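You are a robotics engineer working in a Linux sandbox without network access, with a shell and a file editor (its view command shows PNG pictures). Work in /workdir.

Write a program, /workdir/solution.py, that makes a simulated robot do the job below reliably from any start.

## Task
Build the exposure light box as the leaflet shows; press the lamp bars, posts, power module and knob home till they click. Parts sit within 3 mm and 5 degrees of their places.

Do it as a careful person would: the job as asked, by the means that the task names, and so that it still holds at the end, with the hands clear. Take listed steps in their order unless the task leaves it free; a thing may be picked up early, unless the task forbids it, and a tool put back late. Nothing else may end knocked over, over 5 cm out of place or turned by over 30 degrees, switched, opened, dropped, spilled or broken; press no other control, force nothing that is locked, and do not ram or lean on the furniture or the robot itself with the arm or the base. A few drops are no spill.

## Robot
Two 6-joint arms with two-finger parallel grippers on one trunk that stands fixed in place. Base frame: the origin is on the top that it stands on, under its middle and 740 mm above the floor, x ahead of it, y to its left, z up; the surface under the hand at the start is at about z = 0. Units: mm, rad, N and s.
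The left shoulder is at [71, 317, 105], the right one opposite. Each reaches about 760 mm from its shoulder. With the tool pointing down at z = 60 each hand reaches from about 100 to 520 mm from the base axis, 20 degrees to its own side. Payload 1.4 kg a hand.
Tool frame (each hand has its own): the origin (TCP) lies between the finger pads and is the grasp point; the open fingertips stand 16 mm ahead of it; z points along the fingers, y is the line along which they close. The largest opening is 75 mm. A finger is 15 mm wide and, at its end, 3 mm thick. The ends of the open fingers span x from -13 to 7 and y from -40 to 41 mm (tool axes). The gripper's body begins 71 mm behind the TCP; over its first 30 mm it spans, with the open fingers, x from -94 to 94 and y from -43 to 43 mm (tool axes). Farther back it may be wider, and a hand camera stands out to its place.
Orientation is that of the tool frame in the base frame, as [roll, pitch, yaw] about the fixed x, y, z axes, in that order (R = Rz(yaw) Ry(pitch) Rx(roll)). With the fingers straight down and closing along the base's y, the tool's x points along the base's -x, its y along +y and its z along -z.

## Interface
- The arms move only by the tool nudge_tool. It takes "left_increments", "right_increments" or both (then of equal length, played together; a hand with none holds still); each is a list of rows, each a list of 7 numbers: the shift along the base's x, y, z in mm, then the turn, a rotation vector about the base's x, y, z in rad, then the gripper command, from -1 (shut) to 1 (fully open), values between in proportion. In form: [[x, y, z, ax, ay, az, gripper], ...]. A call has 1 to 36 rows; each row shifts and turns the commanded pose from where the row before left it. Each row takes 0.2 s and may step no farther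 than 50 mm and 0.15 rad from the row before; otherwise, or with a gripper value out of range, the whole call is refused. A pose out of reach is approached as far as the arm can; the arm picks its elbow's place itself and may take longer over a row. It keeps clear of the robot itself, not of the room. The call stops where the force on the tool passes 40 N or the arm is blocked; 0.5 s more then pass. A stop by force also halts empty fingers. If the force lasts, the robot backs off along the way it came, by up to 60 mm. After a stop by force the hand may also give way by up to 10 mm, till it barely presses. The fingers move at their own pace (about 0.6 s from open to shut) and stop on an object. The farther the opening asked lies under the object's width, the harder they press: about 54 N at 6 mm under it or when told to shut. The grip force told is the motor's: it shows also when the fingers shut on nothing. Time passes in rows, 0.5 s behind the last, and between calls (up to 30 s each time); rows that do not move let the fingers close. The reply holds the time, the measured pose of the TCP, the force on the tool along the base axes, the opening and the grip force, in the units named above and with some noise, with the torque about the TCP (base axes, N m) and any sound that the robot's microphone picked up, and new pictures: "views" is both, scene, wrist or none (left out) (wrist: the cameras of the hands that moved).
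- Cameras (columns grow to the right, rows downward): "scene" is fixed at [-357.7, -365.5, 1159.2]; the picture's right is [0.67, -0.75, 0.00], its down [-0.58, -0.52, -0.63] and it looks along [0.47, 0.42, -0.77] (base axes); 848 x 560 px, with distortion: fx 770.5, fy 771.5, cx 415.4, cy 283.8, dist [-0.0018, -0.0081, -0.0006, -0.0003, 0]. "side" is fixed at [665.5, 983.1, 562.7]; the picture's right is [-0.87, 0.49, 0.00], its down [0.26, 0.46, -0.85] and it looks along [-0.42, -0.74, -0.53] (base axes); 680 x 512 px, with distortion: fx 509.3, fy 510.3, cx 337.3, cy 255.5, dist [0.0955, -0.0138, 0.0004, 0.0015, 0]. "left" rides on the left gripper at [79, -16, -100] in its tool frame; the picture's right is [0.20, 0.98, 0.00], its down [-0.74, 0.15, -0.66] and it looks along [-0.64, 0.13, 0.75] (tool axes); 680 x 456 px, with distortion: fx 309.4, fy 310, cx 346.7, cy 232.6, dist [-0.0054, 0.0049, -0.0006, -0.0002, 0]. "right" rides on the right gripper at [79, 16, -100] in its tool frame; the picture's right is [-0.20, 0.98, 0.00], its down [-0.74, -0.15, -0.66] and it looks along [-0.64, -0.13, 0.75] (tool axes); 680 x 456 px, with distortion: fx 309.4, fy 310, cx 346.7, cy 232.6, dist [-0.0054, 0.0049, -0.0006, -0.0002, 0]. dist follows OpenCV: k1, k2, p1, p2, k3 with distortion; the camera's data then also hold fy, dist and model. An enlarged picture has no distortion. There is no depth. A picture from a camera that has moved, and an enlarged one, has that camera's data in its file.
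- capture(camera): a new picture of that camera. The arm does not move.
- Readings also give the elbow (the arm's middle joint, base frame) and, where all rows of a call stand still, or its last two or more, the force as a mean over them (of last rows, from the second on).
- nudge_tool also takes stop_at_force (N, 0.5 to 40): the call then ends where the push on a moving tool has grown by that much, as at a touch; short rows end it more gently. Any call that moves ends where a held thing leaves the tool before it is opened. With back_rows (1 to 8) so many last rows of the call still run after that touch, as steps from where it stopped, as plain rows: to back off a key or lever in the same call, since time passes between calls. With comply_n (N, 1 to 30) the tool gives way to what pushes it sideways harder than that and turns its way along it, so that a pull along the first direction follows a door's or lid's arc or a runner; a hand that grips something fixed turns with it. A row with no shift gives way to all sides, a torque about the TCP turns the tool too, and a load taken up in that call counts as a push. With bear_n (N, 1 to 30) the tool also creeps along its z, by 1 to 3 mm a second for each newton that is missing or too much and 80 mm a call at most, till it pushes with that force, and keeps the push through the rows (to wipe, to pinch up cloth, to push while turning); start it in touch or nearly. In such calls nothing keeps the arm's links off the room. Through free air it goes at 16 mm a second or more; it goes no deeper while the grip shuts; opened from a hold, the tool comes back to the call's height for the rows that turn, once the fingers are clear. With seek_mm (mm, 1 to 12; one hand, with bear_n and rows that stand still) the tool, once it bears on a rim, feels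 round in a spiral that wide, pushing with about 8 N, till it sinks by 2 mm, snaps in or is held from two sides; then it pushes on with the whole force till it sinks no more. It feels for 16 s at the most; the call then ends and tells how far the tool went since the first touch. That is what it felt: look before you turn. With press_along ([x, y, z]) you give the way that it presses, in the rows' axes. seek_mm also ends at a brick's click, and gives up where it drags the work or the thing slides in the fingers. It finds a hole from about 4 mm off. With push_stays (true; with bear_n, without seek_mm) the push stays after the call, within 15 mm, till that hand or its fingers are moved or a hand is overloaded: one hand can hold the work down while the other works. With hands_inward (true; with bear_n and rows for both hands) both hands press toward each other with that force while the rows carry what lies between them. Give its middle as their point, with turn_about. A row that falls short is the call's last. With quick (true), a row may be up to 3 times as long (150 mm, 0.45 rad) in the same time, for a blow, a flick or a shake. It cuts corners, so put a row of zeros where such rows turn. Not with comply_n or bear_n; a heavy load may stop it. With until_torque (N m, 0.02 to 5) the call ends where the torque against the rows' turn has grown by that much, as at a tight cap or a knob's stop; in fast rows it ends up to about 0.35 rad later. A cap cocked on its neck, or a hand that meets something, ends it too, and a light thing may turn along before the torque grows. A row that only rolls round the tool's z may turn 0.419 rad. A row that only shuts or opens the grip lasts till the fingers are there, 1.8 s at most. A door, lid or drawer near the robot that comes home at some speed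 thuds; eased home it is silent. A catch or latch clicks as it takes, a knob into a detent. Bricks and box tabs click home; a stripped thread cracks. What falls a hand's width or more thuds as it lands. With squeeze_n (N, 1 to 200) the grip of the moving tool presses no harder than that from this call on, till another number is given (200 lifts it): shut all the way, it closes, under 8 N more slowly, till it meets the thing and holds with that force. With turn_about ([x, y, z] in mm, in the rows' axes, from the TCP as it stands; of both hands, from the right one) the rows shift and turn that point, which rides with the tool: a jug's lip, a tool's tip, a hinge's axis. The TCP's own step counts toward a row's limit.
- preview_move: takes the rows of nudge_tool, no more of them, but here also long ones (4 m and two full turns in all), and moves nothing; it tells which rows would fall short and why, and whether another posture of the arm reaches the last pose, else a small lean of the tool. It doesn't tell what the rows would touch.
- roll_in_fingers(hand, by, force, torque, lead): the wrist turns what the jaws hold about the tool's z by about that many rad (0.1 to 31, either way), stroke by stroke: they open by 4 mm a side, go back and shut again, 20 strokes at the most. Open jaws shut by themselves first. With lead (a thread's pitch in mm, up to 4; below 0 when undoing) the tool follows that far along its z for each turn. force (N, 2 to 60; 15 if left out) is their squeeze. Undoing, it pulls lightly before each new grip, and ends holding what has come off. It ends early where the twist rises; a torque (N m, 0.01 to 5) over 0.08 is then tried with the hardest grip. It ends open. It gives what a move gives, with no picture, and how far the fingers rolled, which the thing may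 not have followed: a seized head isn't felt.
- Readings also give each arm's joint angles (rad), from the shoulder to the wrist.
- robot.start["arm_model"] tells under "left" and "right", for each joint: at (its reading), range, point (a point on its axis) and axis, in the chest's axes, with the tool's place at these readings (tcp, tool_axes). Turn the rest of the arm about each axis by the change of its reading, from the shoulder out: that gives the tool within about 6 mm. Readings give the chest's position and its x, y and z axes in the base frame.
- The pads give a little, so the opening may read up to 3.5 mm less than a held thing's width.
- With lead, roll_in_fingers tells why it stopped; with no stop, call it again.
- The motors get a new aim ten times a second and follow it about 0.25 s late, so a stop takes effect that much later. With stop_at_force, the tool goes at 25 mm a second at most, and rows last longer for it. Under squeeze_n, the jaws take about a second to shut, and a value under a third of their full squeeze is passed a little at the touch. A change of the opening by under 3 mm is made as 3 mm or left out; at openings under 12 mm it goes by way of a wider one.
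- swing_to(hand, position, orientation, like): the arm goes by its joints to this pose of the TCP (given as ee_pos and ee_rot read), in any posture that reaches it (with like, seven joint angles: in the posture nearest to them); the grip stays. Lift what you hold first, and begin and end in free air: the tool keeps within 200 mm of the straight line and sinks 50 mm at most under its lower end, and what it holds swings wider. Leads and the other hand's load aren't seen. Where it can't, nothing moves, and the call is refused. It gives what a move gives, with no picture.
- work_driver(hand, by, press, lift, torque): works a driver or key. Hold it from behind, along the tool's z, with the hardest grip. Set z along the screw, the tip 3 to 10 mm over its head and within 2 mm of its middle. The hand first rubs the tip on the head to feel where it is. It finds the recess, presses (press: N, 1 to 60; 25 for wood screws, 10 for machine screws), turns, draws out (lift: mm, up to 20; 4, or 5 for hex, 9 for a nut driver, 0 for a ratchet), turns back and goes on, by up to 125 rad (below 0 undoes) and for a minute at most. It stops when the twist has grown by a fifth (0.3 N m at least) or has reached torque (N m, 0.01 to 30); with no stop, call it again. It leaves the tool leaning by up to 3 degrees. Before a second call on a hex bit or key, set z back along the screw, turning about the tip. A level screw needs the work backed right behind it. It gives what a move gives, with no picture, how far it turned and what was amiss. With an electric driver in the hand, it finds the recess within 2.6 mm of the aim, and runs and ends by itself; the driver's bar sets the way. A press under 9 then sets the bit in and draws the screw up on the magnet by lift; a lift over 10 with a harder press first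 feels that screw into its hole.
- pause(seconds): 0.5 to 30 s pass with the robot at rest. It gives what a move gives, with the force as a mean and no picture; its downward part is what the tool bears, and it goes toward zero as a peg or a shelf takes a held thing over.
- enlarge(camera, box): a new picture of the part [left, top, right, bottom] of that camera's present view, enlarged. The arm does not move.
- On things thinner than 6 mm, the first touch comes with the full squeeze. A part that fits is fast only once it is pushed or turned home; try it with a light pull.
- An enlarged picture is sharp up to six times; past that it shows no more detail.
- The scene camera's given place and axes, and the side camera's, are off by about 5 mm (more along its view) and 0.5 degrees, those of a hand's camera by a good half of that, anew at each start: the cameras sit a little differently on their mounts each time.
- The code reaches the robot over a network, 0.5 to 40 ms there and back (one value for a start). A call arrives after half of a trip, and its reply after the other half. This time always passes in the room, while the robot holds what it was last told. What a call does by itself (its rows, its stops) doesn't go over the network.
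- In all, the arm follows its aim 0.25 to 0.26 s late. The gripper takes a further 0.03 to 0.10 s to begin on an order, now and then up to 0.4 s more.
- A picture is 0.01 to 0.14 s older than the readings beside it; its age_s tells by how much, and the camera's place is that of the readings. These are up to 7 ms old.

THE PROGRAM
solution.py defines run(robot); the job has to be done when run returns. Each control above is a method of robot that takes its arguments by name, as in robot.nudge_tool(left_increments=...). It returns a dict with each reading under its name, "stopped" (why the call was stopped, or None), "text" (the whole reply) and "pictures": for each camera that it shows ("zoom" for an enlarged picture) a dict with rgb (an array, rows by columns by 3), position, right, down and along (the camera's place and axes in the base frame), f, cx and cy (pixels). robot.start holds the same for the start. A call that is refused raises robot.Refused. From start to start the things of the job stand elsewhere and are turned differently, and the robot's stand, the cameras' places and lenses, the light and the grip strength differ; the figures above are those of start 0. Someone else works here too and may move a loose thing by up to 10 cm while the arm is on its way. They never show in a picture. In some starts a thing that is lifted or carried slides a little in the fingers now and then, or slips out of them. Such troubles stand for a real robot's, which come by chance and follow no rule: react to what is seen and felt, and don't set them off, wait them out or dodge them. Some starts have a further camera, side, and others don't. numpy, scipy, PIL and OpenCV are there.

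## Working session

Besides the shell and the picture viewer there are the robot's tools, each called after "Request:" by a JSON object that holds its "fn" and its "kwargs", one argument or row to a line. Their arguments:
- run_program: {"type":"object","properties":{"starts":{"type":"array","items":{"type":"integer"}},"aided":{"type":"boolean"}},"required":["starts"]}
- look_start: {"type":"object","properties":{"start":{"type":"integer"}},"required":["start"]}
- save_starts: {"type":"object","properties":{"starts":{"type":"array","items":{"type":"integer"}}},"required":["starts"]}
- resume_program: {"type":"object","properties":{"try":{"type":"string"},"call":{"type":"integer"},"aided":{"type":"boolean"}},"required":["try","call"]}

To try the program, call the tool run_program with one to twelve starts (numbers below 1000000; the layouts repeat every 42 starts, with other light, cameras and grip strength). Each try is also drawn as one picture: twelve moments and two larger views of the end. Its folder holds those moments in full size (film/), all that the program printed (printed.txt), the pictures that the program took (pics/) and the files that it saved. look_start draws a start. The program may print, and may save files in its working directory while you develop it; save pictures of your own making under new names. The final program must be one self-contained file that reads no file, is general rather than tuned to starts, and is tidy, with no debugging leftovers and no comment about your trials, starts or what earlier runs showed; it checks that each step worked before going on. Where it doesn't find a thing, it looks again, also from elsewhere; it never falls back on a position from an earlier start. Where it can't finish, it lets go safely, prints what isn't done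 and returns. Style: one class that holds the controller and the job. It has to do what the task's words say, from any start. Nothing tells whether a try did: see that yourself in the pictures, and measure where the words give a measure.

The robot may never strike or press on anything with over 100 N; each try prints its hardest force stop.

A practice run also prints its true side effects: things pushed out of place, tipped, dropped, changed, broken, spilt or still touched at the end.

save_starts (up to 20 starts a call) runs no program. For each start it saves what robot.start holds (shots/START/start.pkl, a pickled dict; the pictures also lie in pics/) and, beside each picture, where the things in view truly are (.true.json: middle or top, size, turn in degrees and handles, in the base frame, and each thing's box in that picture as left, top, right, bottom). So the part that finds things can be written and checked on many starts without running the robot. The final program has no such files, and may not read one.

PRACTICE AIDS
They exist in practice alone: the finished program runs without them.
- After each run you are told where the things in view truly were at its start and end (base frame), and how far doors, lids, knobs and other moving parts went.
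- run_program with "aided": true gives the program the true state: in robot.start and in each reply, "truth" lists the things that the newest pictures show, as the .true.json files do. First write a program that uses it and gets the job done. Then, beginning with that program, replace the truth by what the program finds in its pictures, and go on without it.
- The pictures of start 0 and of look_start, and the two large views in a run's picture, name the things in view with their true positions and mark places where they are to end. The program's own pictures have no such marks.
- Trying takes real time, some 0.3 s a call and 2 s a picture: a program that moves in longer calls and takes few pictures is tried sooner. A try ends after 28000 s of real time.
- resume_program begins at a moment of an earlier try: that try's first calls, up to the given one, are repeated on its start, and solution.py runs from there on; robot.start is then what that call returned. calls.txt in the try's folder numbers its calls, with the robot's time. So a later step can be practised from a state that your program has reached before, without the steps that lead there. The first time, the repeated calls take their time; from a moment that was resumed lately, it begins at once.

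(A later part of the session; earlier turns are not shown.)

```bash
cd /workdir && cat src/_head.py src/a_geom.py src/b_shapes.py
```

```text
import functools
import itertools
from types import SimpleNamespace as Record

import cv2
import numpy as np
from scipy import fft
from scipy.optimize import least_squares, linprog
from scipy.spatial.transform import Rotation

# ---------------------------------------------------------------- poses

EX, EY, EZ = np.eye(3)


def unit(v):
    return np.asarray(v, float) / (np.linalg.norm(v, axis=-1, keepdims=True) + 1e-12)


def rot(v):
    """Rotation matrix of a rotation vector."""
    return cv2.Rodrigues(np.array(v, float))[0]


def rotvec(R):
    return Rotation.from_matrix(np.array(R)[..., :3, :3]).as_rotvec()


def pose(p=(0, 0, 0), R=None):
    T = np.eye(4)
    T[:3, 3] = p
    if R is not None:
        T[:3, :3] = R
    return T


def flat(x, y, z, yaw=0.0):
    return pose((x, y, z), rot(EZ * yaw))


def inv(T):
    return np.linalg.inv(T)


def carry(T, P):
    """The points P moved by the pose T."""
    return np.asarray(P, float) @ T[:3, :3].T + T[:3, 3]


def nudged(T, d):
    """T shifted by d[:3] and turned by d[3:], both in its own axes."""
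    return T @ pose(d[:3], rot(d[3:]))


def gap(A, B):
    """Shift and turn from pose A to pose B, in A's axes."""
    D = inv(A) @ B
    return np.concatenate([D[..., :3, 3], rotvec(D)], -1)


def motion(A, B):
    """Shift and turn from pose A to pose B, in the axes that both are given in."""
    return np.r_[B[:3, 3] - A[:3, 3], rotvec(B[:3, :3] @ A[:3, :3].T)]


def shifted(T, d):
    return pose(T[:3, 3] + d, T[:3, :3])


def turned(T, d, pivot):
    """T shifted by d[:3] and turned by d[3:] about a pivot, all in the axes that T is given in."""
    R = rot(d[3:])
    return pose(pivot + d[:3] - R @ pivot, R) @ T


def heading(T):
    return np.arctan2(T[1, 0], T[0, 0])


# ---------------------------------------------------------------- arms

SIDE = {'left': 1.0, 'right': -1.0}
ARM_FOOT = {h: np.array([60.0, 300.0 * s, 0.0]) for h, s in SIDE.items()}
SHOULDER = np.array([20.0, 0.0, 105.0])
UPPER, FORE, WRIST = 264.0, np.array([245.0, 0.0, 60.0]), 74.0
TCP_FROM_WRIST = np.array([44.0, 0.0, 166.3])
TOOL_AT_ZERO = np.array([[0.0, 0, 1], [0, 1, 0], [-1, 0, 0]])
JOINT_LOW = np.array([-2.4, -1.536, -1.30, -1.536, -1.536, -2.059])
JOINT_HIGH = np.array([2.4, 2.059, 1.483, 1.536, 1.536, 2.059])
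JOINT_AXIS = (2, 1, 1, 1, 2, 0)
LINK_WEIGHT = np.array([0.0, 13.7, 9.8, 4.5, 3.5, 7.4])
STIFFNESS = np.array([80.0, 80, 80, 10, 10, 10])
FRICTION_LAG = np.array([0.004, 0.005, 0.008, 0.007, 0.007, 0.005])
SWINGS = ((1.1, 1.1), (2.0, 2.0), (0.1, 0.1), (-0.4, 0.7), (0.7, -0.4))
# Expected errors of an arm: joint offsets, sag per N m, the shift and turn of its camera, and those of its foot.
ARM_SPREAD = np.r_[1e-4, 0.012, 0.012, [0.04] * 3, 1e-5, 0.001, 0.001, [0.006] * 3, [3.0] * 3, [0.005] * 3,
                   20, 20, 2, 0.008, 0.018, 0.02]


def joints_of(hand, angles):
    """The six joints, counted alike for both arms, from the robot's seven readings."""
    a, s = angles, -SIDE[hand]
    return np.array([s * a[0], a[1], a[3] - np.pi / 2, a[4], -s * (a[5] - np.pi / 2), s * a[6]])


def about(axis, angle):
    """Rotations about a coordinate axis, for an array of angles."""
    i, j = (axis + 1) % 3, (axis + 2) % 3
    R = np.zeros(np.shape(angle) + (3, 3))
    R[..., axis, axis] = 1
    R[..., i, i] = R[..., j, j] = np.cos(angle)
    R[..., j, i] = np.sin(angle)
    R[..., i, j] = -R[..., j, i]
    return R


def chain(hand, q):
    """Places and orientations of the six joints, and the tool's pose, for joints q (..., 6)."""
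    q = np.asarray(q, float)
    links = (SHOULDER, EZ * UPPER, FORE, EX * WRIST, np.zeros(3), TOOL_AT_ZERO @ TCP_FROM_WRIST)
    R, p = np.eye(3), ARM_FOOT[hand] + np.zeros(q.shape[:-1] + (3,))
    places, turns = [], []
    for j, link in enumerate(links):
        R = R @ about(JOINT_AXIS[j], q[..., j])
        places.append(p)
        turns.append(R)
        p = p + R @ link
    T = np.zeros(q.shape[:-1] + (4, 4))
    T[..., :3, :3], T[..., :3, 3], T[..., 3, 3] = R @ TOOL_AT_ZERO, p, 1
    return np.stack(places, -2), np.stack(turns, -3), T


def tool_pose(hand, q):
    return chain(hand, q)[2]


def solve_arm(hand, T):
    """Joints for tool poses T (..., 4, 4), and how far they stay from any limit (rad; below 0: out of reach)."""
    R = T[..., :3, :3]
    w = T[..., :3, 3] - R @ TCP_FROM_WRIST - ARM_FOOT[hand]
    q1 = np.arctan2(w[..., 1], w[..., 0])
    M = about(2, -q1) @ R @ TOOL_AT_ZERO.T
    pitch = np.arctan2(-M[..., 2, 0], M[..., 0, 0])
    q5 = np.arcsin(np.clip(M[..., 1, 0], -1, 1))
    q6 = np.arctan2(-M[..., 1, 2], M[..., 1, 1])
    r = np.hypot(w[..., 0], w[..., 1]) - SHOULDER[0] - WRIST * np.cos(pitch)
    z = w[..., 2] - SHOULDER[2] + WRIST * np.sin(pitch)
    fore, rise = np.linalg.norm(FORE), np.arctan2(FORE[2], FORE[0])
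    c = (r * r + z * z - UPPER ** 2 - fore ** 2) / (2 * UPPER * fore)
    bend = np.arccos(np.clip(c, -1, 1))
    q2 = np.arctan2(r, z) - np.arctan2(fore * np.sin(bend), UPPER + fore * np.cos(bend))
    q3 = bend + rise - np.pi / 2
    q = np.stack([q1, q2, q3, pitch - q2 - q3, q5, q6], -1)
    room = np.minimum(q - JOINT_LOW, JOINT_HIGH - q).min(-1)
    return q, np.minimum(room, 2 * (0.995 - c))


def joint_axes(turns):
    return np.stack([turns[..., j, :, k] for j, k in enumerate(JOINT_AXIS)], -2)


def jacobian(hand, q, point=(0, 0, 0)):
    """Shift (mm) and turn per radian of each joint, in the robot's axes, of a point given in tool axes."""
    places, turns, T = chain(hand, q)
    axes = joint_axes(turns)
    return np.c_[np.cross(axes, carry(T, point) - places), axes].T


def own_weight(q):
    """The torque (N m) that the arm's weight puts on each joint."""
    places, turns, T = chain('left', q)
    middles = (places + np.concatenate([places[..., 1:, :], T[..., None, :3, 3]], -2)) / 2
    beyond = np.triu(np.ones((6, 6))) * LINK_WEIGHT
    levers = beyond @ middles - beyond.sum(1)[:, None] * places
    return (np.cross(levers / 1000, -EZ) * joint_axes(turns)).sum(-1)


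def true_joints(q, error):
    """Where joints that read q truly stand, given their offsets and their sag per N m."""
    return q + error[:6] + error[6:12] * own_weight(q + error[:6])


def read_joints(q, error):
    guess = 2 * q - true_joints(q, error)
    return guess + q - true_joints(guess, error)


def parked(hand, swing=1.1):
    """Joints of an arm that is drawn up and back, and swung out to its own side."""
    return np.array([SIDE[hand] * swing, -0.35, -0.1, 1.35, 0, 0])


def paced(hand, corners, pace):
    """Joints row by row along a path of straight pieces, at most pace mm a row, eased at both ends."""
    fine = np.vstack([np.linspace(a, b, 24) for a, b in zip(corners, corners[1:])])
    T = tool_pose(hand, fine)
    turn = np.linalg.norm(rotvec(inv(T[:-1]) @ T[1:]), axis=1)
    step = np.maximum(np.linalg.norm(np.diff(T[:, :3, 3], axis=0), axis=1), 330 * turn)
    run = np.r_[0, np.cumsum(np.maximum(step, 220 * np.abs(np.diff(fine, axis=0)).max(1)) + 1e-9)]
    n = int(run[-1] / pace + min(1.9, 4 * run[-1] / pace)) + 1
    speed = np.minimum(np.minimum(np.arange(n), np.arange(n)[::-1]) * 0.35 + 0.35, 1)
    at = np.cumsum(speed) / speed.sum() * run[-1]
    return np.stack([np.interp(at, run, joint) for joint in fine.T], 1)
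# ---------------------------------------------------------------- shapes

ANY, DARKER = np.zeros(3), -unit([1, 1, 1])


def edge(a, b, face, other, tone=ANY, step=3.0, trim=1.0, smooth=False):
    """Points along an edge between two faces; tone is the change of colour on leaving the first face."""
    a, b = np.array(a, float), np.array(b, float)
    length = np.linalg.norm(b - a)
    n = max(2, int(length / step + 0.25))
    along = unit(b - a)
    points = a + np.outer(trim + (np.arange(n) + 0.5) / n * (length - 2 * trim), along)
    return np.hstack([points, np.tile(np.r_[along, face, other, tone, smooth], (n, 1))])


def rim(x, y, z, dx, dy, wall=1, up=1, **how):
    """Edges of a level rectangle: a block's rim (wall 1), a pocket's (-1) or a printed patch's (0)."""
    corners = [np.array([x + i * dx / 2, y + j * dy / 2, z]) for i, j in ((-1, -1), (1, -1), (1, 1), (-1, 1))]
    edges = []
    for a, b in zip(corners, corners[1:] + corners[:1]):
        out = np.cross(unit(b - a), EZ)
        ends = (a, b) if (wall > 0) == (up > 0) else (b, a)
        edges.append(edge(*ends, EZ * up, out * wall, **how))
    return edges


def block(x, y, z0, z1, dx, dy, step=3.0, trim=1.0):
    """The twelve edges of an upright block."""
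    edges = rim(x, y, z1, dx, dy, step=step, trim=trim) + rim(x, y, z0, dx, dy, up=-1, step=step, trim=trim)
    for i, j in itertools.product((-1, 1), repeat=2):
        at = (x + i * dx / 2, y + j * dy / 2)
        edges.append(edge((*at, z0), (*at, z1), EX * i, EY * j, step=step, trim=trim))
    return edges


def ring(x, y, z, radius, wall=1, up=1, tone=ANY):
    a = np.linspace(0, 2 * np.pi, int(np.clip(radius * 4, 16, 48)), endpoint=False)
    out = np.c_[np.cos(a), np.sin(a), 0 * a]
    ones = np.ones((len(a), 1))
    return [np.hstack([(x, y, z) + out * radius, np.cross(EZ, out) * wall * up, ones * EZ * up, out * wall,
                       ones * tone, 0 * ones])]


def barrel(x, y, z0, z1, radius, step=2.0):
    """Lines up a cylinder's side, of which only those on its outline show."""
    n = 48
    out = lambda k: np.array([np.cos(2 * np.pi * k / n), np.sin(2 * np.pi * k / n), 0])
    return [edge((x, y, z0) + out(k) * radius, (x, y, z1) + out(k) * radius, out(k - 0.5), out(k + 0.5),
                 step=step, trim=0.5, smooth=True) for k in range(n)]


def solid(x, y, z0, z1, dx, dy):
    """An upright box as its middle and half sizes."""
    return [x, y, (z0 + z1) / 2, dx / 2, dy / 2, (z1 - z0) / 2]


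def shape(edges, boxes, paints):
    """How a thing looks: its edges, the boxes that hide what is behind them, and boxes of a named colour."""
    e = np.vstack(edges)
    return Record(edges=e, points=e[:, :3], along=e[:, 3:6], face=e[:, 6:9], other=e[:, 9:12], tone=e[:, 12:15],
                  smooth=e[:, 15] > 0, boxes=np.array(boxes, float).reshape(-1, 6),
                  paints=[(colour, np.array(box, float)) for colour, box in paints])


def grouped(members):
    """One shape out of several, given as (shape, shift)."""
    return shape([np.c_[f.points + d, f.edges[:, 3:]] for f, d in members],
                 np.vstack([f.boxes + np.r_[d, 0, 0, 0] for f, d in members]),
                 [(colour, box + np.r_[d, 0, 0, 0]) for f, d in members for colour, box in f.paints])


def box_distance(P, box):
    d = np.abs(P - box[:3]) - box[3:]
    return np.sqrt((np.maximum(d, 0) ** 2).sum(-1)) + np.minimum(d.max(-1), 0)


def body_distance(P, r, bodies, beyond=60.0):
    """For each row of balls (middles P, radii r), the least distance from bodies, given as (pose, boxes)."""
    least = np.full(P.shape[:-1], beyond)
    r = np.broadcast_to(r, least.shape)
    for T, boxes in bodies:
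        middles, halves = carry(T, boxes[:, :3]), boxes[:, 3:] @ np.abs(T[:3, :3]).T
        near = P[..., 2] - r < (middles + halves)[:, 2].max() + beyond
        local = carry(inv(T), P[near])
        least[near] = np.min([least[near]] + [box_distance(local, box) - r[near] for box in boxes], 0)
    return least.min(-1)


def ball_distance(P, r, Q, s):
    """For each row, the least distance between two sets of balls."""
    square = (P * P).sum(-1)[..., None] + (Q * Q).sum(-1)[..., None, :] - 2 * P @ np.swapaxes(Q, -1, -2)
    return (np.sqrt(np.maximum(square, 0)) - r[:, None] - s).min((-1, -2))


def skin(boxes, step=22, grow=0.0):
    """Points all over boxes."""
    boxes = np.array(boxes, float) + np.r_[0, 0, 0, grow, grow, grow]
    return np.vstack([np.stack(np.meshgrid(*[np.linspace(c - h, c + h, int(2 * abs(h) / step) + 2)
                                             for c, h in zip(b[:3], b[3:])]), -1).reshape(-1, 3) for b in boxes])
```

```bash
cd /workdir && cat src/c_kit.py
```

```text
# ---------------------------------------------------------------- the kit
# Kit axes: the origin is on the table under the middle of the box, x runs along the lamp slots, y to the back.

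MAT_TOP, PLATE_TOP, POST_TOP = 9.0, 33.0, 93.0
MAT = solid(0, -64, 0, MAT_TOP, 880, 336)
TABLE = solid(0, -95, -40, 0, 1480, 800)
SLOTS = (54, 18, -18, -54)
CORNERS = ((-105, 80), (105, 80), (-105, -80), (105, -80))
POCKET, SHAFT = (-55, -120), (70, -120)
LEAFLET = (pose((0, 115, 0), rot(EX * -0.52)), np.array([solid(0, 40, 0, 300, 420, 80)]))
PLATE = solid(0, -25, 0, PLATE_TOP, 240, 240)
BACK_WALL = solid(0, 340, 0, 1500, 3000, 100)
MAST = np.array([solid(0, 0, 0, 45, 88, 56), solid(0, 0, 0, 45, 56, 88), solid(0, 0, 0, 100, 68, 68),
                 solid(-100, 0, 100, 900, 250, 50), solid(-100, 0, 560, 900, 250, 160)])


def plate_shape():
    top = rim(0, -25, PLATE_TOP, 240, 240, tone=DARKER, step=4)
    edges = [top[0], top[1], top[3]] + rim(*POCKET, PLATE_TOP, 71.9, 29.6, wall=-1, tone=DARKER)
    for y in SLOTS:
        edges += rim(0, y, PLATE_TOP, 152, 17.8, wall=-1, tone=DARKER, step=4)
        for x in (-64, 64):
            edges += rim(x, y, PLATE_TOP - 4.4, 8, 8, wall=0, tone=DARKER, step=1.5)
    for x, y in CORNERS:
        edges += rim(x, y, PLATE_TOP, 11, 11, wall=-1, tone=DARKER, step=2)
    boxes = [solid(0, y, MAT_TOP, PLATE_TOP, 240, 18) for y in (-72, -36, 0, 36, 72)]
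    boxes += [solid(x, -25, MAT_TOP, PLATE_TOP, 44, 240) for x in (-98, 98)]
    return shape(edges, boxes + [solid(0, -25, MAT_TOP, 28, 240, 240)], [('white', solid(0, -25, 30, 34, 240, 240))])


def bar_shape():
    edges, body = block(0, 0, 0, 15, 150, 16), solid(0, 0, 0, 15, 150, 16)
    for x in range(-63, 64, 18):
        edges += rim(x, 0, 16, 6.1, 6.1, tone=DARKER, step=1.5, trim=0.7)
    return shape(edges, [body], [('purple', body)])


def module_shape():
    edges, body = block(0, 0, 0, 24, 70, 28, step=2), solid(0, 0, 0, 24, 70, 28)
    for k in range(-4, 5):
        edges += rim(6 * k, 0, 24, 2.35, 20.3, wall=0, tone=DARKER, step=4, trim=0.6)
    return shape(edges, [body], [('green', body)])


def knob_shape():
    edges = ring(0, 0, 0, 15, up=-1) + ring(0, 0, 19.5, 13.85) + barrel(0, 0, 0, 15, 15)
    edges += ring(0, 0, 0, 3.4, wall=-1, up=-1, tone=DARKER)
    boxes = [solid(0, 0, 0, 19.5, 19.5, 19.5), solid(0, 0, 0, 19, 26, 9), solid(0, 0, 0, 19, 9, 26)]
    return shape(edges, boxes, [('red', solid(0, 0, 0, 19.5, 23, 23))])


def post_shape():
    edges = barrel(0, 0, 73, 78, 3, step=1.2) + ring(0, 0, 81.2, 1.8) + block(0, 0, 0, 12, 10, 10, step=2)[4:]
    boxes = [solid(0, 0, 0, 12, 10, 10), solid(0, 0, 12, 72, 8, 8), solid(0, 0, 72, 81, 4.4, 4.4)]
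    for i, j in itertools.product((-6.375, 6.375), repeat=2):
        edges += block(i, j, 12, 72, 7.25, 7.25, step=2.2)[:8]
        a, b = EX * np.sign(i), EY * np.sign(j)
        for at, face, other, tone in ((10 * (a + b), a, b, ANY), (10 * a + 2.75 * b, a, -b, DARKER),
                                      (10 * b + 2.75 * a, b, -a, DARKER)):
            up = np.cross(face, other) * 30
            edges.append(edge(at + EZ * 42 - up, at + EZ * 42 + up, face, other, tone, 2.2))
        boxes.append(solid(i, j, 12, 72, 7.25, 7.25))
    return shape(edges, boxes, [('metal', solid(0, 0, 12, 72, 20, 20))])


def wall_shape(length, colour):
    body = solid(0, 0, 0, 59, length, 4)
    return shape(block(0, 0, 0, 59, length, 4, step=2.5, trim=0.6), [body], [(colour, body)])


def glass_shape():
    edges = block(0, 0, 0, 15.5, 230, 180, step=4) + rim(0, 0, 15.5, 192.1, 142.2, wall=-1, step=4)
    edges += rim(0, 0, 3, 192.1, 142.2, wall=-1, step=12)
    for x, y in CORNERS:
        edges += ring(x, y, 15.5, 3.8, wall=-1, tone=DARKER)
    boxes = [solid(0, y, 0, 15.5, 230, 19) for y in (-80.5, 80.5)]
    boxes += [solid(x, 0, 0, 15.5, 19, 180) for x in (-105.5, 105.5)]
    return shape(edges, boxes, [('grey', box) for box in boxes])


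def lid_shape():
    edges = block(0, 0, 6, 14, 189, 139) + block(0, 0, 14, 37.4, 69.3, 13.4, step=2, trim=3)
    handle = solid(0, 0, 14, 37.4, 69.3, 13.4)
    return shape(edges, [solid(0, 0, 0, 14, 189, 139), handle],
                 [('wood', solid(0, 0, 10, 14, 189, 139)), ('black', handle)])


# A colour is a list of soft bounds (weights, none at, full at) on the logarithms of green, red/green and blue/green.
COLOURS = {
    'white': [((1, 0, 0), -0.65, -0.35), ((0, 1, -1), 0.4, 0.2), ((0, 1, 1), -0.4, -0.2), ((0, 1, 1), 0.4, 0.2)],
    'purple': [((0, 0, 1), 0.15, 0.35), ((0, 1, 0), 0, 0.12)],
    'green': [((0, 1, 0), -0.18, -0.3), ((0, 0.44, -1), -0.045, 0.015)],
    'red': [((0, 1, 1), 0.35, 0.65), ((0, 0, 1), 0.2, 0.05)],
    'orange': [((0, 1, 0), 0.2, 0.33), ((0, 0.6, 1), 0.05, -0.1)],
    'wood': [((0, 0, 1), -0.2, -0.26), ((0, 1, 0), 0.3, 0.22), ((0, 1, 0), 0.03, 0.1)],
    'black': [((1, 0, 0), -0.9, -1.2), ((0, 1, 0), -0.17, -0.08), ((0, 1, 0), 0.38, 0.25), ((0, 0, 1), 0.25, 0.14)],
    'grey': [((1, 0, 0), -1.5, -1.2), ((1, 0, 0), -0.1, -0.25), ((0, 1, 1), -0.1, -0.04), ((0, 1, 1), 0.22, 0.12),
             ((0, 0, 1), -0.05, 0.01)],
    'metal': [((1, 0, 0), -1.9, -1.4), ((1, 0, 0), -0.1, -0.35), ((0, 1, 0), -0.1, -0.05), ((0, 1, -1), 0.45, 0.3),
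              ((0, 1, 1), 0.4, 0.2)],
}


def colour_share(name, rgb):
    """How much colours, with the plate's white at 1, look like the named one (0 to 1)."""
    tone = np.log(np.maximum(rgb, 0) + 0.03) @ np.float32([[0, 1, 0], [1, -1, -1], [0, 0, 1]])
    return np.prod([np.clip((tone @ np.float32(w) - none) / (full - none), 0, 1) for w, none, full in COLOURS[name]], 0)


# ---------------------------------------------------------------- the gripper

FINGER_Z = (-62, -50, -38, -25, 0, 16)
FINGER_BACK = (-94, -94, -65, -45, -21, -7)
FINGER_THICK = (23, 23, 17.5, 12.5, 6.5, 3)
FINGER_FRONT, FULL_OPEN, PLAY = 6.5, 75.0, 7.0
PAD = np.array([0.0, 0.0, 11.0])
TWISTS = list(itertools.product((0, 0.11, -0.11, 0.22, -0.22), (0, 0.3, -0.3, 0.6, -0.6)))


def hand_balls():
    """The gripper as balls in tool axes: x, y, z, radius, and how each moves with half of the opening."""
    balls = []
    for z in (14.5, 10, 4, -4, -14, -26, -40, -54):
        back, r = np.interp(z, FINGER_Z, FINGER_BACK), np.interp(z, FINGER_Z, FINGER_THICK) / 2
        for x, side in itertools.product(np.linspace(back + r, FINGER_FRONT - r, 3 if z > -20 else 4), (-1, 1)):
            balls.append((x, side * r, z, r, side))
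    balls += [(x, y, -76, 14, 0) for x in (-83, -57, -31, -5) for y in (-32, 0, 32)]
    balls += [(-44, 0, z, 32, 0) for z in (-108, -138, -168)] + [(-82, 0, -100, 17, 0)]
    return np.array(balls + [(x, 0, -117, 15, 0) for x in (10, 35, 60)] + [(88, y, -110, 17, 0) for y in (-17, 17)])


HAND = hand_balls()
HAND_CORE = np.flatnonzero(HAND[:, 3] > 6).tolist() + [0, 1, 4, 5]
ARM_BALLS = ([(0, (0, 0, 30), 50), (1, (0, 0, 0), 52)] + [(1, (0, 0, z), 40) for z in (60, 110, 160, 210)]
             + [(2, (0, 0, 0), 56), (2, (45, 0, 45), 88)] + [(2, (x, 0, 56), 42) for x in (145, 195, 245)]
             + [(3, (35, 0, 45), 36), (3, (72, 0, 68), 42)])


def robot_balls(hand, q, opening):
    """Middles and radii of the balls that cover an arm (first those of the gripper), and the tool's pose."""
    places, turns, T = chain(hand, q)
    local = HAND[:, :3] + np.outer(HAND[:, 4], EY) * opening / 2
    arm = np.stack([places[..., j, :] + turns[..., j, :, :] @ np.array(at, float) for j, at, _ in ARM_BALLS], -2)
    middles = np.concatenate([local @ np.swapaxes(T[..., :3, :3], -1, -2) + T[..., None, :3, 3], arm], -2)
    return middles, np.r_[HAND[:, 3], [b[2] for b in ARM_BALLS]], T


def finger_boxes(opening):
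    """The fingers as stacks of boxes in tool axes."""
    z = np.array([16, 11, 5, -2, -10, -20, -32, -45, -62])
    back, thick = (np.interp((z[1:] + z[:-1]) / 2 - 1, FINGER_Z, v) for v in (FINGER_BACK, FINGER_THICK))
    return np.array([solid((b + FINGER_FRONT) / 2, side * (opening + t + 0.6) / 2, low, high + 0.6,
                           FINGER_FRONT - b + 2, t + 1)
                     for side in (-1, 1) for b, t, low, high in zip(back, thick, z[1:], z)])


def opening_for(width, skew=0.0):
    return np.minimum(width / np.cos(skew) + 22 * np.abs(np.tan(skew)) + PLAY, FULL_OPEN)


def tools_at(T, grasps, twist):
    """Tool poses of grasps on a part at pose T, rolled and turned about their pads by a twist."""
    tools = T @ grasps
    if twist.any():
        pads = tools[:, :3] @ np.r_[PAD, 1]
        roll = Rotation.from_rotvec(twist[0] * unit(np.cross(tools[:, :3, 1], EZ))).as_matrix()
        tools[:, :3, :3] = rot(EZ * twist[2]) @ roll @ tools[:, :3, :3]
        tools[:, :3, 3] = pads - tools[:, :3, :3] @ PAD
    return tools


def grasps_on(hull, box, axis, spots, weight=0.0, lean=np.pi, penalty=0.0):
    """Ways to pinch a box of a part across one axis, with the pads' ends at the given spots."""
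    box, close = np.array(box), np.eye(3)[axis]
    pad = np.array([(x, 0, z) for z in np.arange(-9, 16, 2.0) for x in np.arange(-20.5, FINGER_FRONT, 2.0)
                    if x > np.interp(z, FINGER_Z, FINGER_BACK)])
    body = HAND[HAND[:, 2] < -50]
    found = []
    for spot, angle, side in itertools.product(spots, np.radians(np.arange(-170, 181, 10)), (1, -1)):
        z = rot(close * angle) @ (-EZ if axis < 2 else EY)
        R = np.array([np.cross(close * side, z), close * side, z]).T
        G = pose(np.array(spot) - R @ PAD, R)
        touch = carry(G, pad)[box_distance(carry(G, pad), box) < 0]
        if abs(angle) > lean or len(touch) < 14:
            continue
        if min((box_distance(carry(G, body[:, :3]), b) - body[:, 3]).min() for b in hull) > 3:
            lever = touch.mean(0) - box[:3]
            cost = 25 / len(touch) + 0.7 * angle ** 2 * (axis < 2) + weight * np.hypot(*lever[:2]) + penalty
            found.append(np.r_[G.ravel(), 2 * box[3 + axis], cost])
    return found


def kind(name, form, seats, entry, clicks, grasps, hull=None, turns=2, rests=(), tilts=(), stands=True):
    """A sort of part.

    entry: how far it goes into its seat; turns: its symmetry; rests: the quarter rolls in which it can also lie;
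    tilts: by how many degrees it may lean toward the robot on entering; stands: whether it may be set down bare.
    """
    hull = form.boxes if hull is None else np.array(hull)
    g = np.array([row for how in grasps for row in grasps_on(hull, *how)])
    return Record(name=name, form=form, seats=[flat(*s) for s in seats], entry=entry, clicks=clicks,
                  hull=hull, skin=skin(hull), middle=(skin(hull).min(0) + skin(hull).max(0)) / 2,
                  tilts=np.radians((0, *tilts)), stands=stands,
                  grasps=g[:, :16].reshape(-1, 4, 4), widths=g[:, 16], costs=g[:, 17],
                  turns=np.array([flat(0, 0, 0, 2 * np.pi * k / turns) for k in range(turns)]),
                  rests=[pose(-EZ * (skin(hull) @ R[2]).min(), R) for R in about(0, np.array((0, *rests)) * np.pi / 2)])


def kit_kinds():
    """The parts in the leaflet's order."""
    bar, module, glass, lid = bar_shape(), module_shape(), glass_shape(), lid_shape()
    knob, post = solid(0, 0, 0, 20, 30, 30), solid(0, 0, 12, 72, 20, 20)
    along = lambda xs, zs, y=0: [(x, y, z) for x in xs for z in zs]

    def wall(name, length, colour, seats):
        form = wall_shape(length, colour)
        spots = along(np.linspace(-1, 1, 7) * (length / 2 - 28), (41, 51))
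        return kind(name, form, seats, 60, False, [(form.boxes[0], 1, spots, 0.006, 1.45)],
                    rests=(1,), tilts=(2, 4, 7, 10, 13, 16, 20), stands=False)

    return [
        kind('lamp bar', bar, [(0, y, PLATE_TOP - 5) for y in SLOTS], 5, True,
             [(bar.boxes[0], 1, along((-44, -22, 0, 22, 44), (11.5, 13, 14.5)), 0.02),
              (bar.boxes[0], 2, [(0, -5, 7.5), (0, 5, 7.5)], 0, np.pi, 1)], rests=(1, 2, 3), tilts=(2, 4)),
        kind('power module', module, [(*POCKET, PLATE_TOP - 5)], 5, True,
             [(module.boxes[0], 1, along((-12, 0, 12), (14, 17)), 0.03),
              (module.boxes[0], 2, [(0, -7, 12), (0, 7, 12)], 0, np.pi, 1)], rests=(1, 2, 3)),
        kind('timer knob', knob_shape(), [(*SHAFT, PLATE_TOP)], 14, True,
             [(knob, 1, along((0,), (9, 11.5)))], hull=[solid(0, 0, 0, 20, 29, 29)], turns=24, rests=(1, 2, 3)),
        kind('corner post', post_shape(), [(x, y, PLATE_TOP - 12) for x, y in CORNERS], 12, True,
             [(post, 1, along((0,), (40, 50, 60)))], turns=4, rests=(1, 3), tilts=(2,),
             hull=[post, solid(0, 0, 0, 12, 10, 10), solid(0, 0, 72, 81, 6, 6)]),
        wall('long wall', 200, 'black', [(0, y, PLATE_TOP) for y in (80, -80)]),
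        wall('short wall', 150, 'orange', [(x, 0, PLATE_TOP, np.pi / 2) for x in (-105, 105)]),
        kind('glass top', glass, [(0, 0, POST_TOP)], 9, False,
             [(glass.boxes[0], 1, along((-76, -40, 0, 40, 76), (12.5, 14, 15.5), -80.5), 0.04, 1.3),
              (glass.boxes[2], 0, [(-105.5, y, z) for y in (-52, -26, 0, 26, 52) for z in (12.5, 14, 15.5)],
               0.04, 1.3, 1)], hull=[*glass.boxes, solid(0, 0, 0, 6, 192, 142)]),
        kind('pressure lid', lid, [(0, 0, POST_TOP + 6)], 10, False,
             [(lid.boxes[1], 1, along((-18, 0, 18), (24, 28)), 0.03, 1.3),
              (lid.boxes[1], 0, along((0,), (23, 26)), 0.03, 1.3, 0.8)], tilts=(2, 4, 7)),
    ]


def kit_racks(kinds):
    """The racks that posts and walls come in: each one's shape when filled, its own boxes, and what stands where."""
    post, long_wall, short_wall = kinds[3:6]
    strip, combs = [(0, 0, 0, 14, 28, 197)], [(x, 0, 0, 18, 14, 130) for x in (-50, 50)]
    racks = []
    for blocks, sorts, pitch in ((combs, [short_wall] * 2 + [long_wall] * 2, 34), (strip, [post] * 4, 55)):
        members = [(sort, np.array([0, (k - 1.5) * pitch, 2])) for k, sort in enumerate(sorts)]
        bare = shape(sum((block(*b) for b in blocks), []), [solid(*b) for b in blocks], [])
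        racks.append((grouped([(bare, np.zeros(3))] + [(sort.form, at) for sort, at in members]), bare.boxes, members))
    return racks


def tilted(sort, T, axis, angle):
    """Pose T leant about a level axis, with the part's lowest point kept at its height."""
    leant = turned(T, np.r_[0, 0, 0, axis * angle], carry(T, sort.middle) * (1, 1, 0) + EZ * lowest(sort, T))
    return shifted(leant, EZ * (lowest(sort, T) - lowest(sort, leant)))


def lowest(sort, T):
    return carry(T, sort.skin)[:, 2].min()


def ground(P):
    """The height of the table, the mat or the plate under points."""
    on = lambda box: (np.abs(P[..., :2] - box[:2]) < box[3:5]).all(-1)
    return np.maximum(on(MAT) * MAT_TOP, on(PLATE) * PLATE_TOP)


def laid(sort, T):
    """The pose in which a part that is about level at T comes to rest on the ground, across a step if need be."""
    middle = carry(T, sort.middle)
    P = carry(T, skin(sort.hull, 8))
    P = P[P[:, 2] < P[:, 2].min() + 1]
    levers = np.c_[np.ones(len(P)), np.cross(P - middle, EZ)[:, :2]]
    x = linprog((1, 0, 0), -levers, P[:, 2] - ground(P), bounds=[(None, None), (-0.45, 0.45), (-0.45, 0.45)]).x
    return turned(T, np.r_[0, 0, x, 0], middle)
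```

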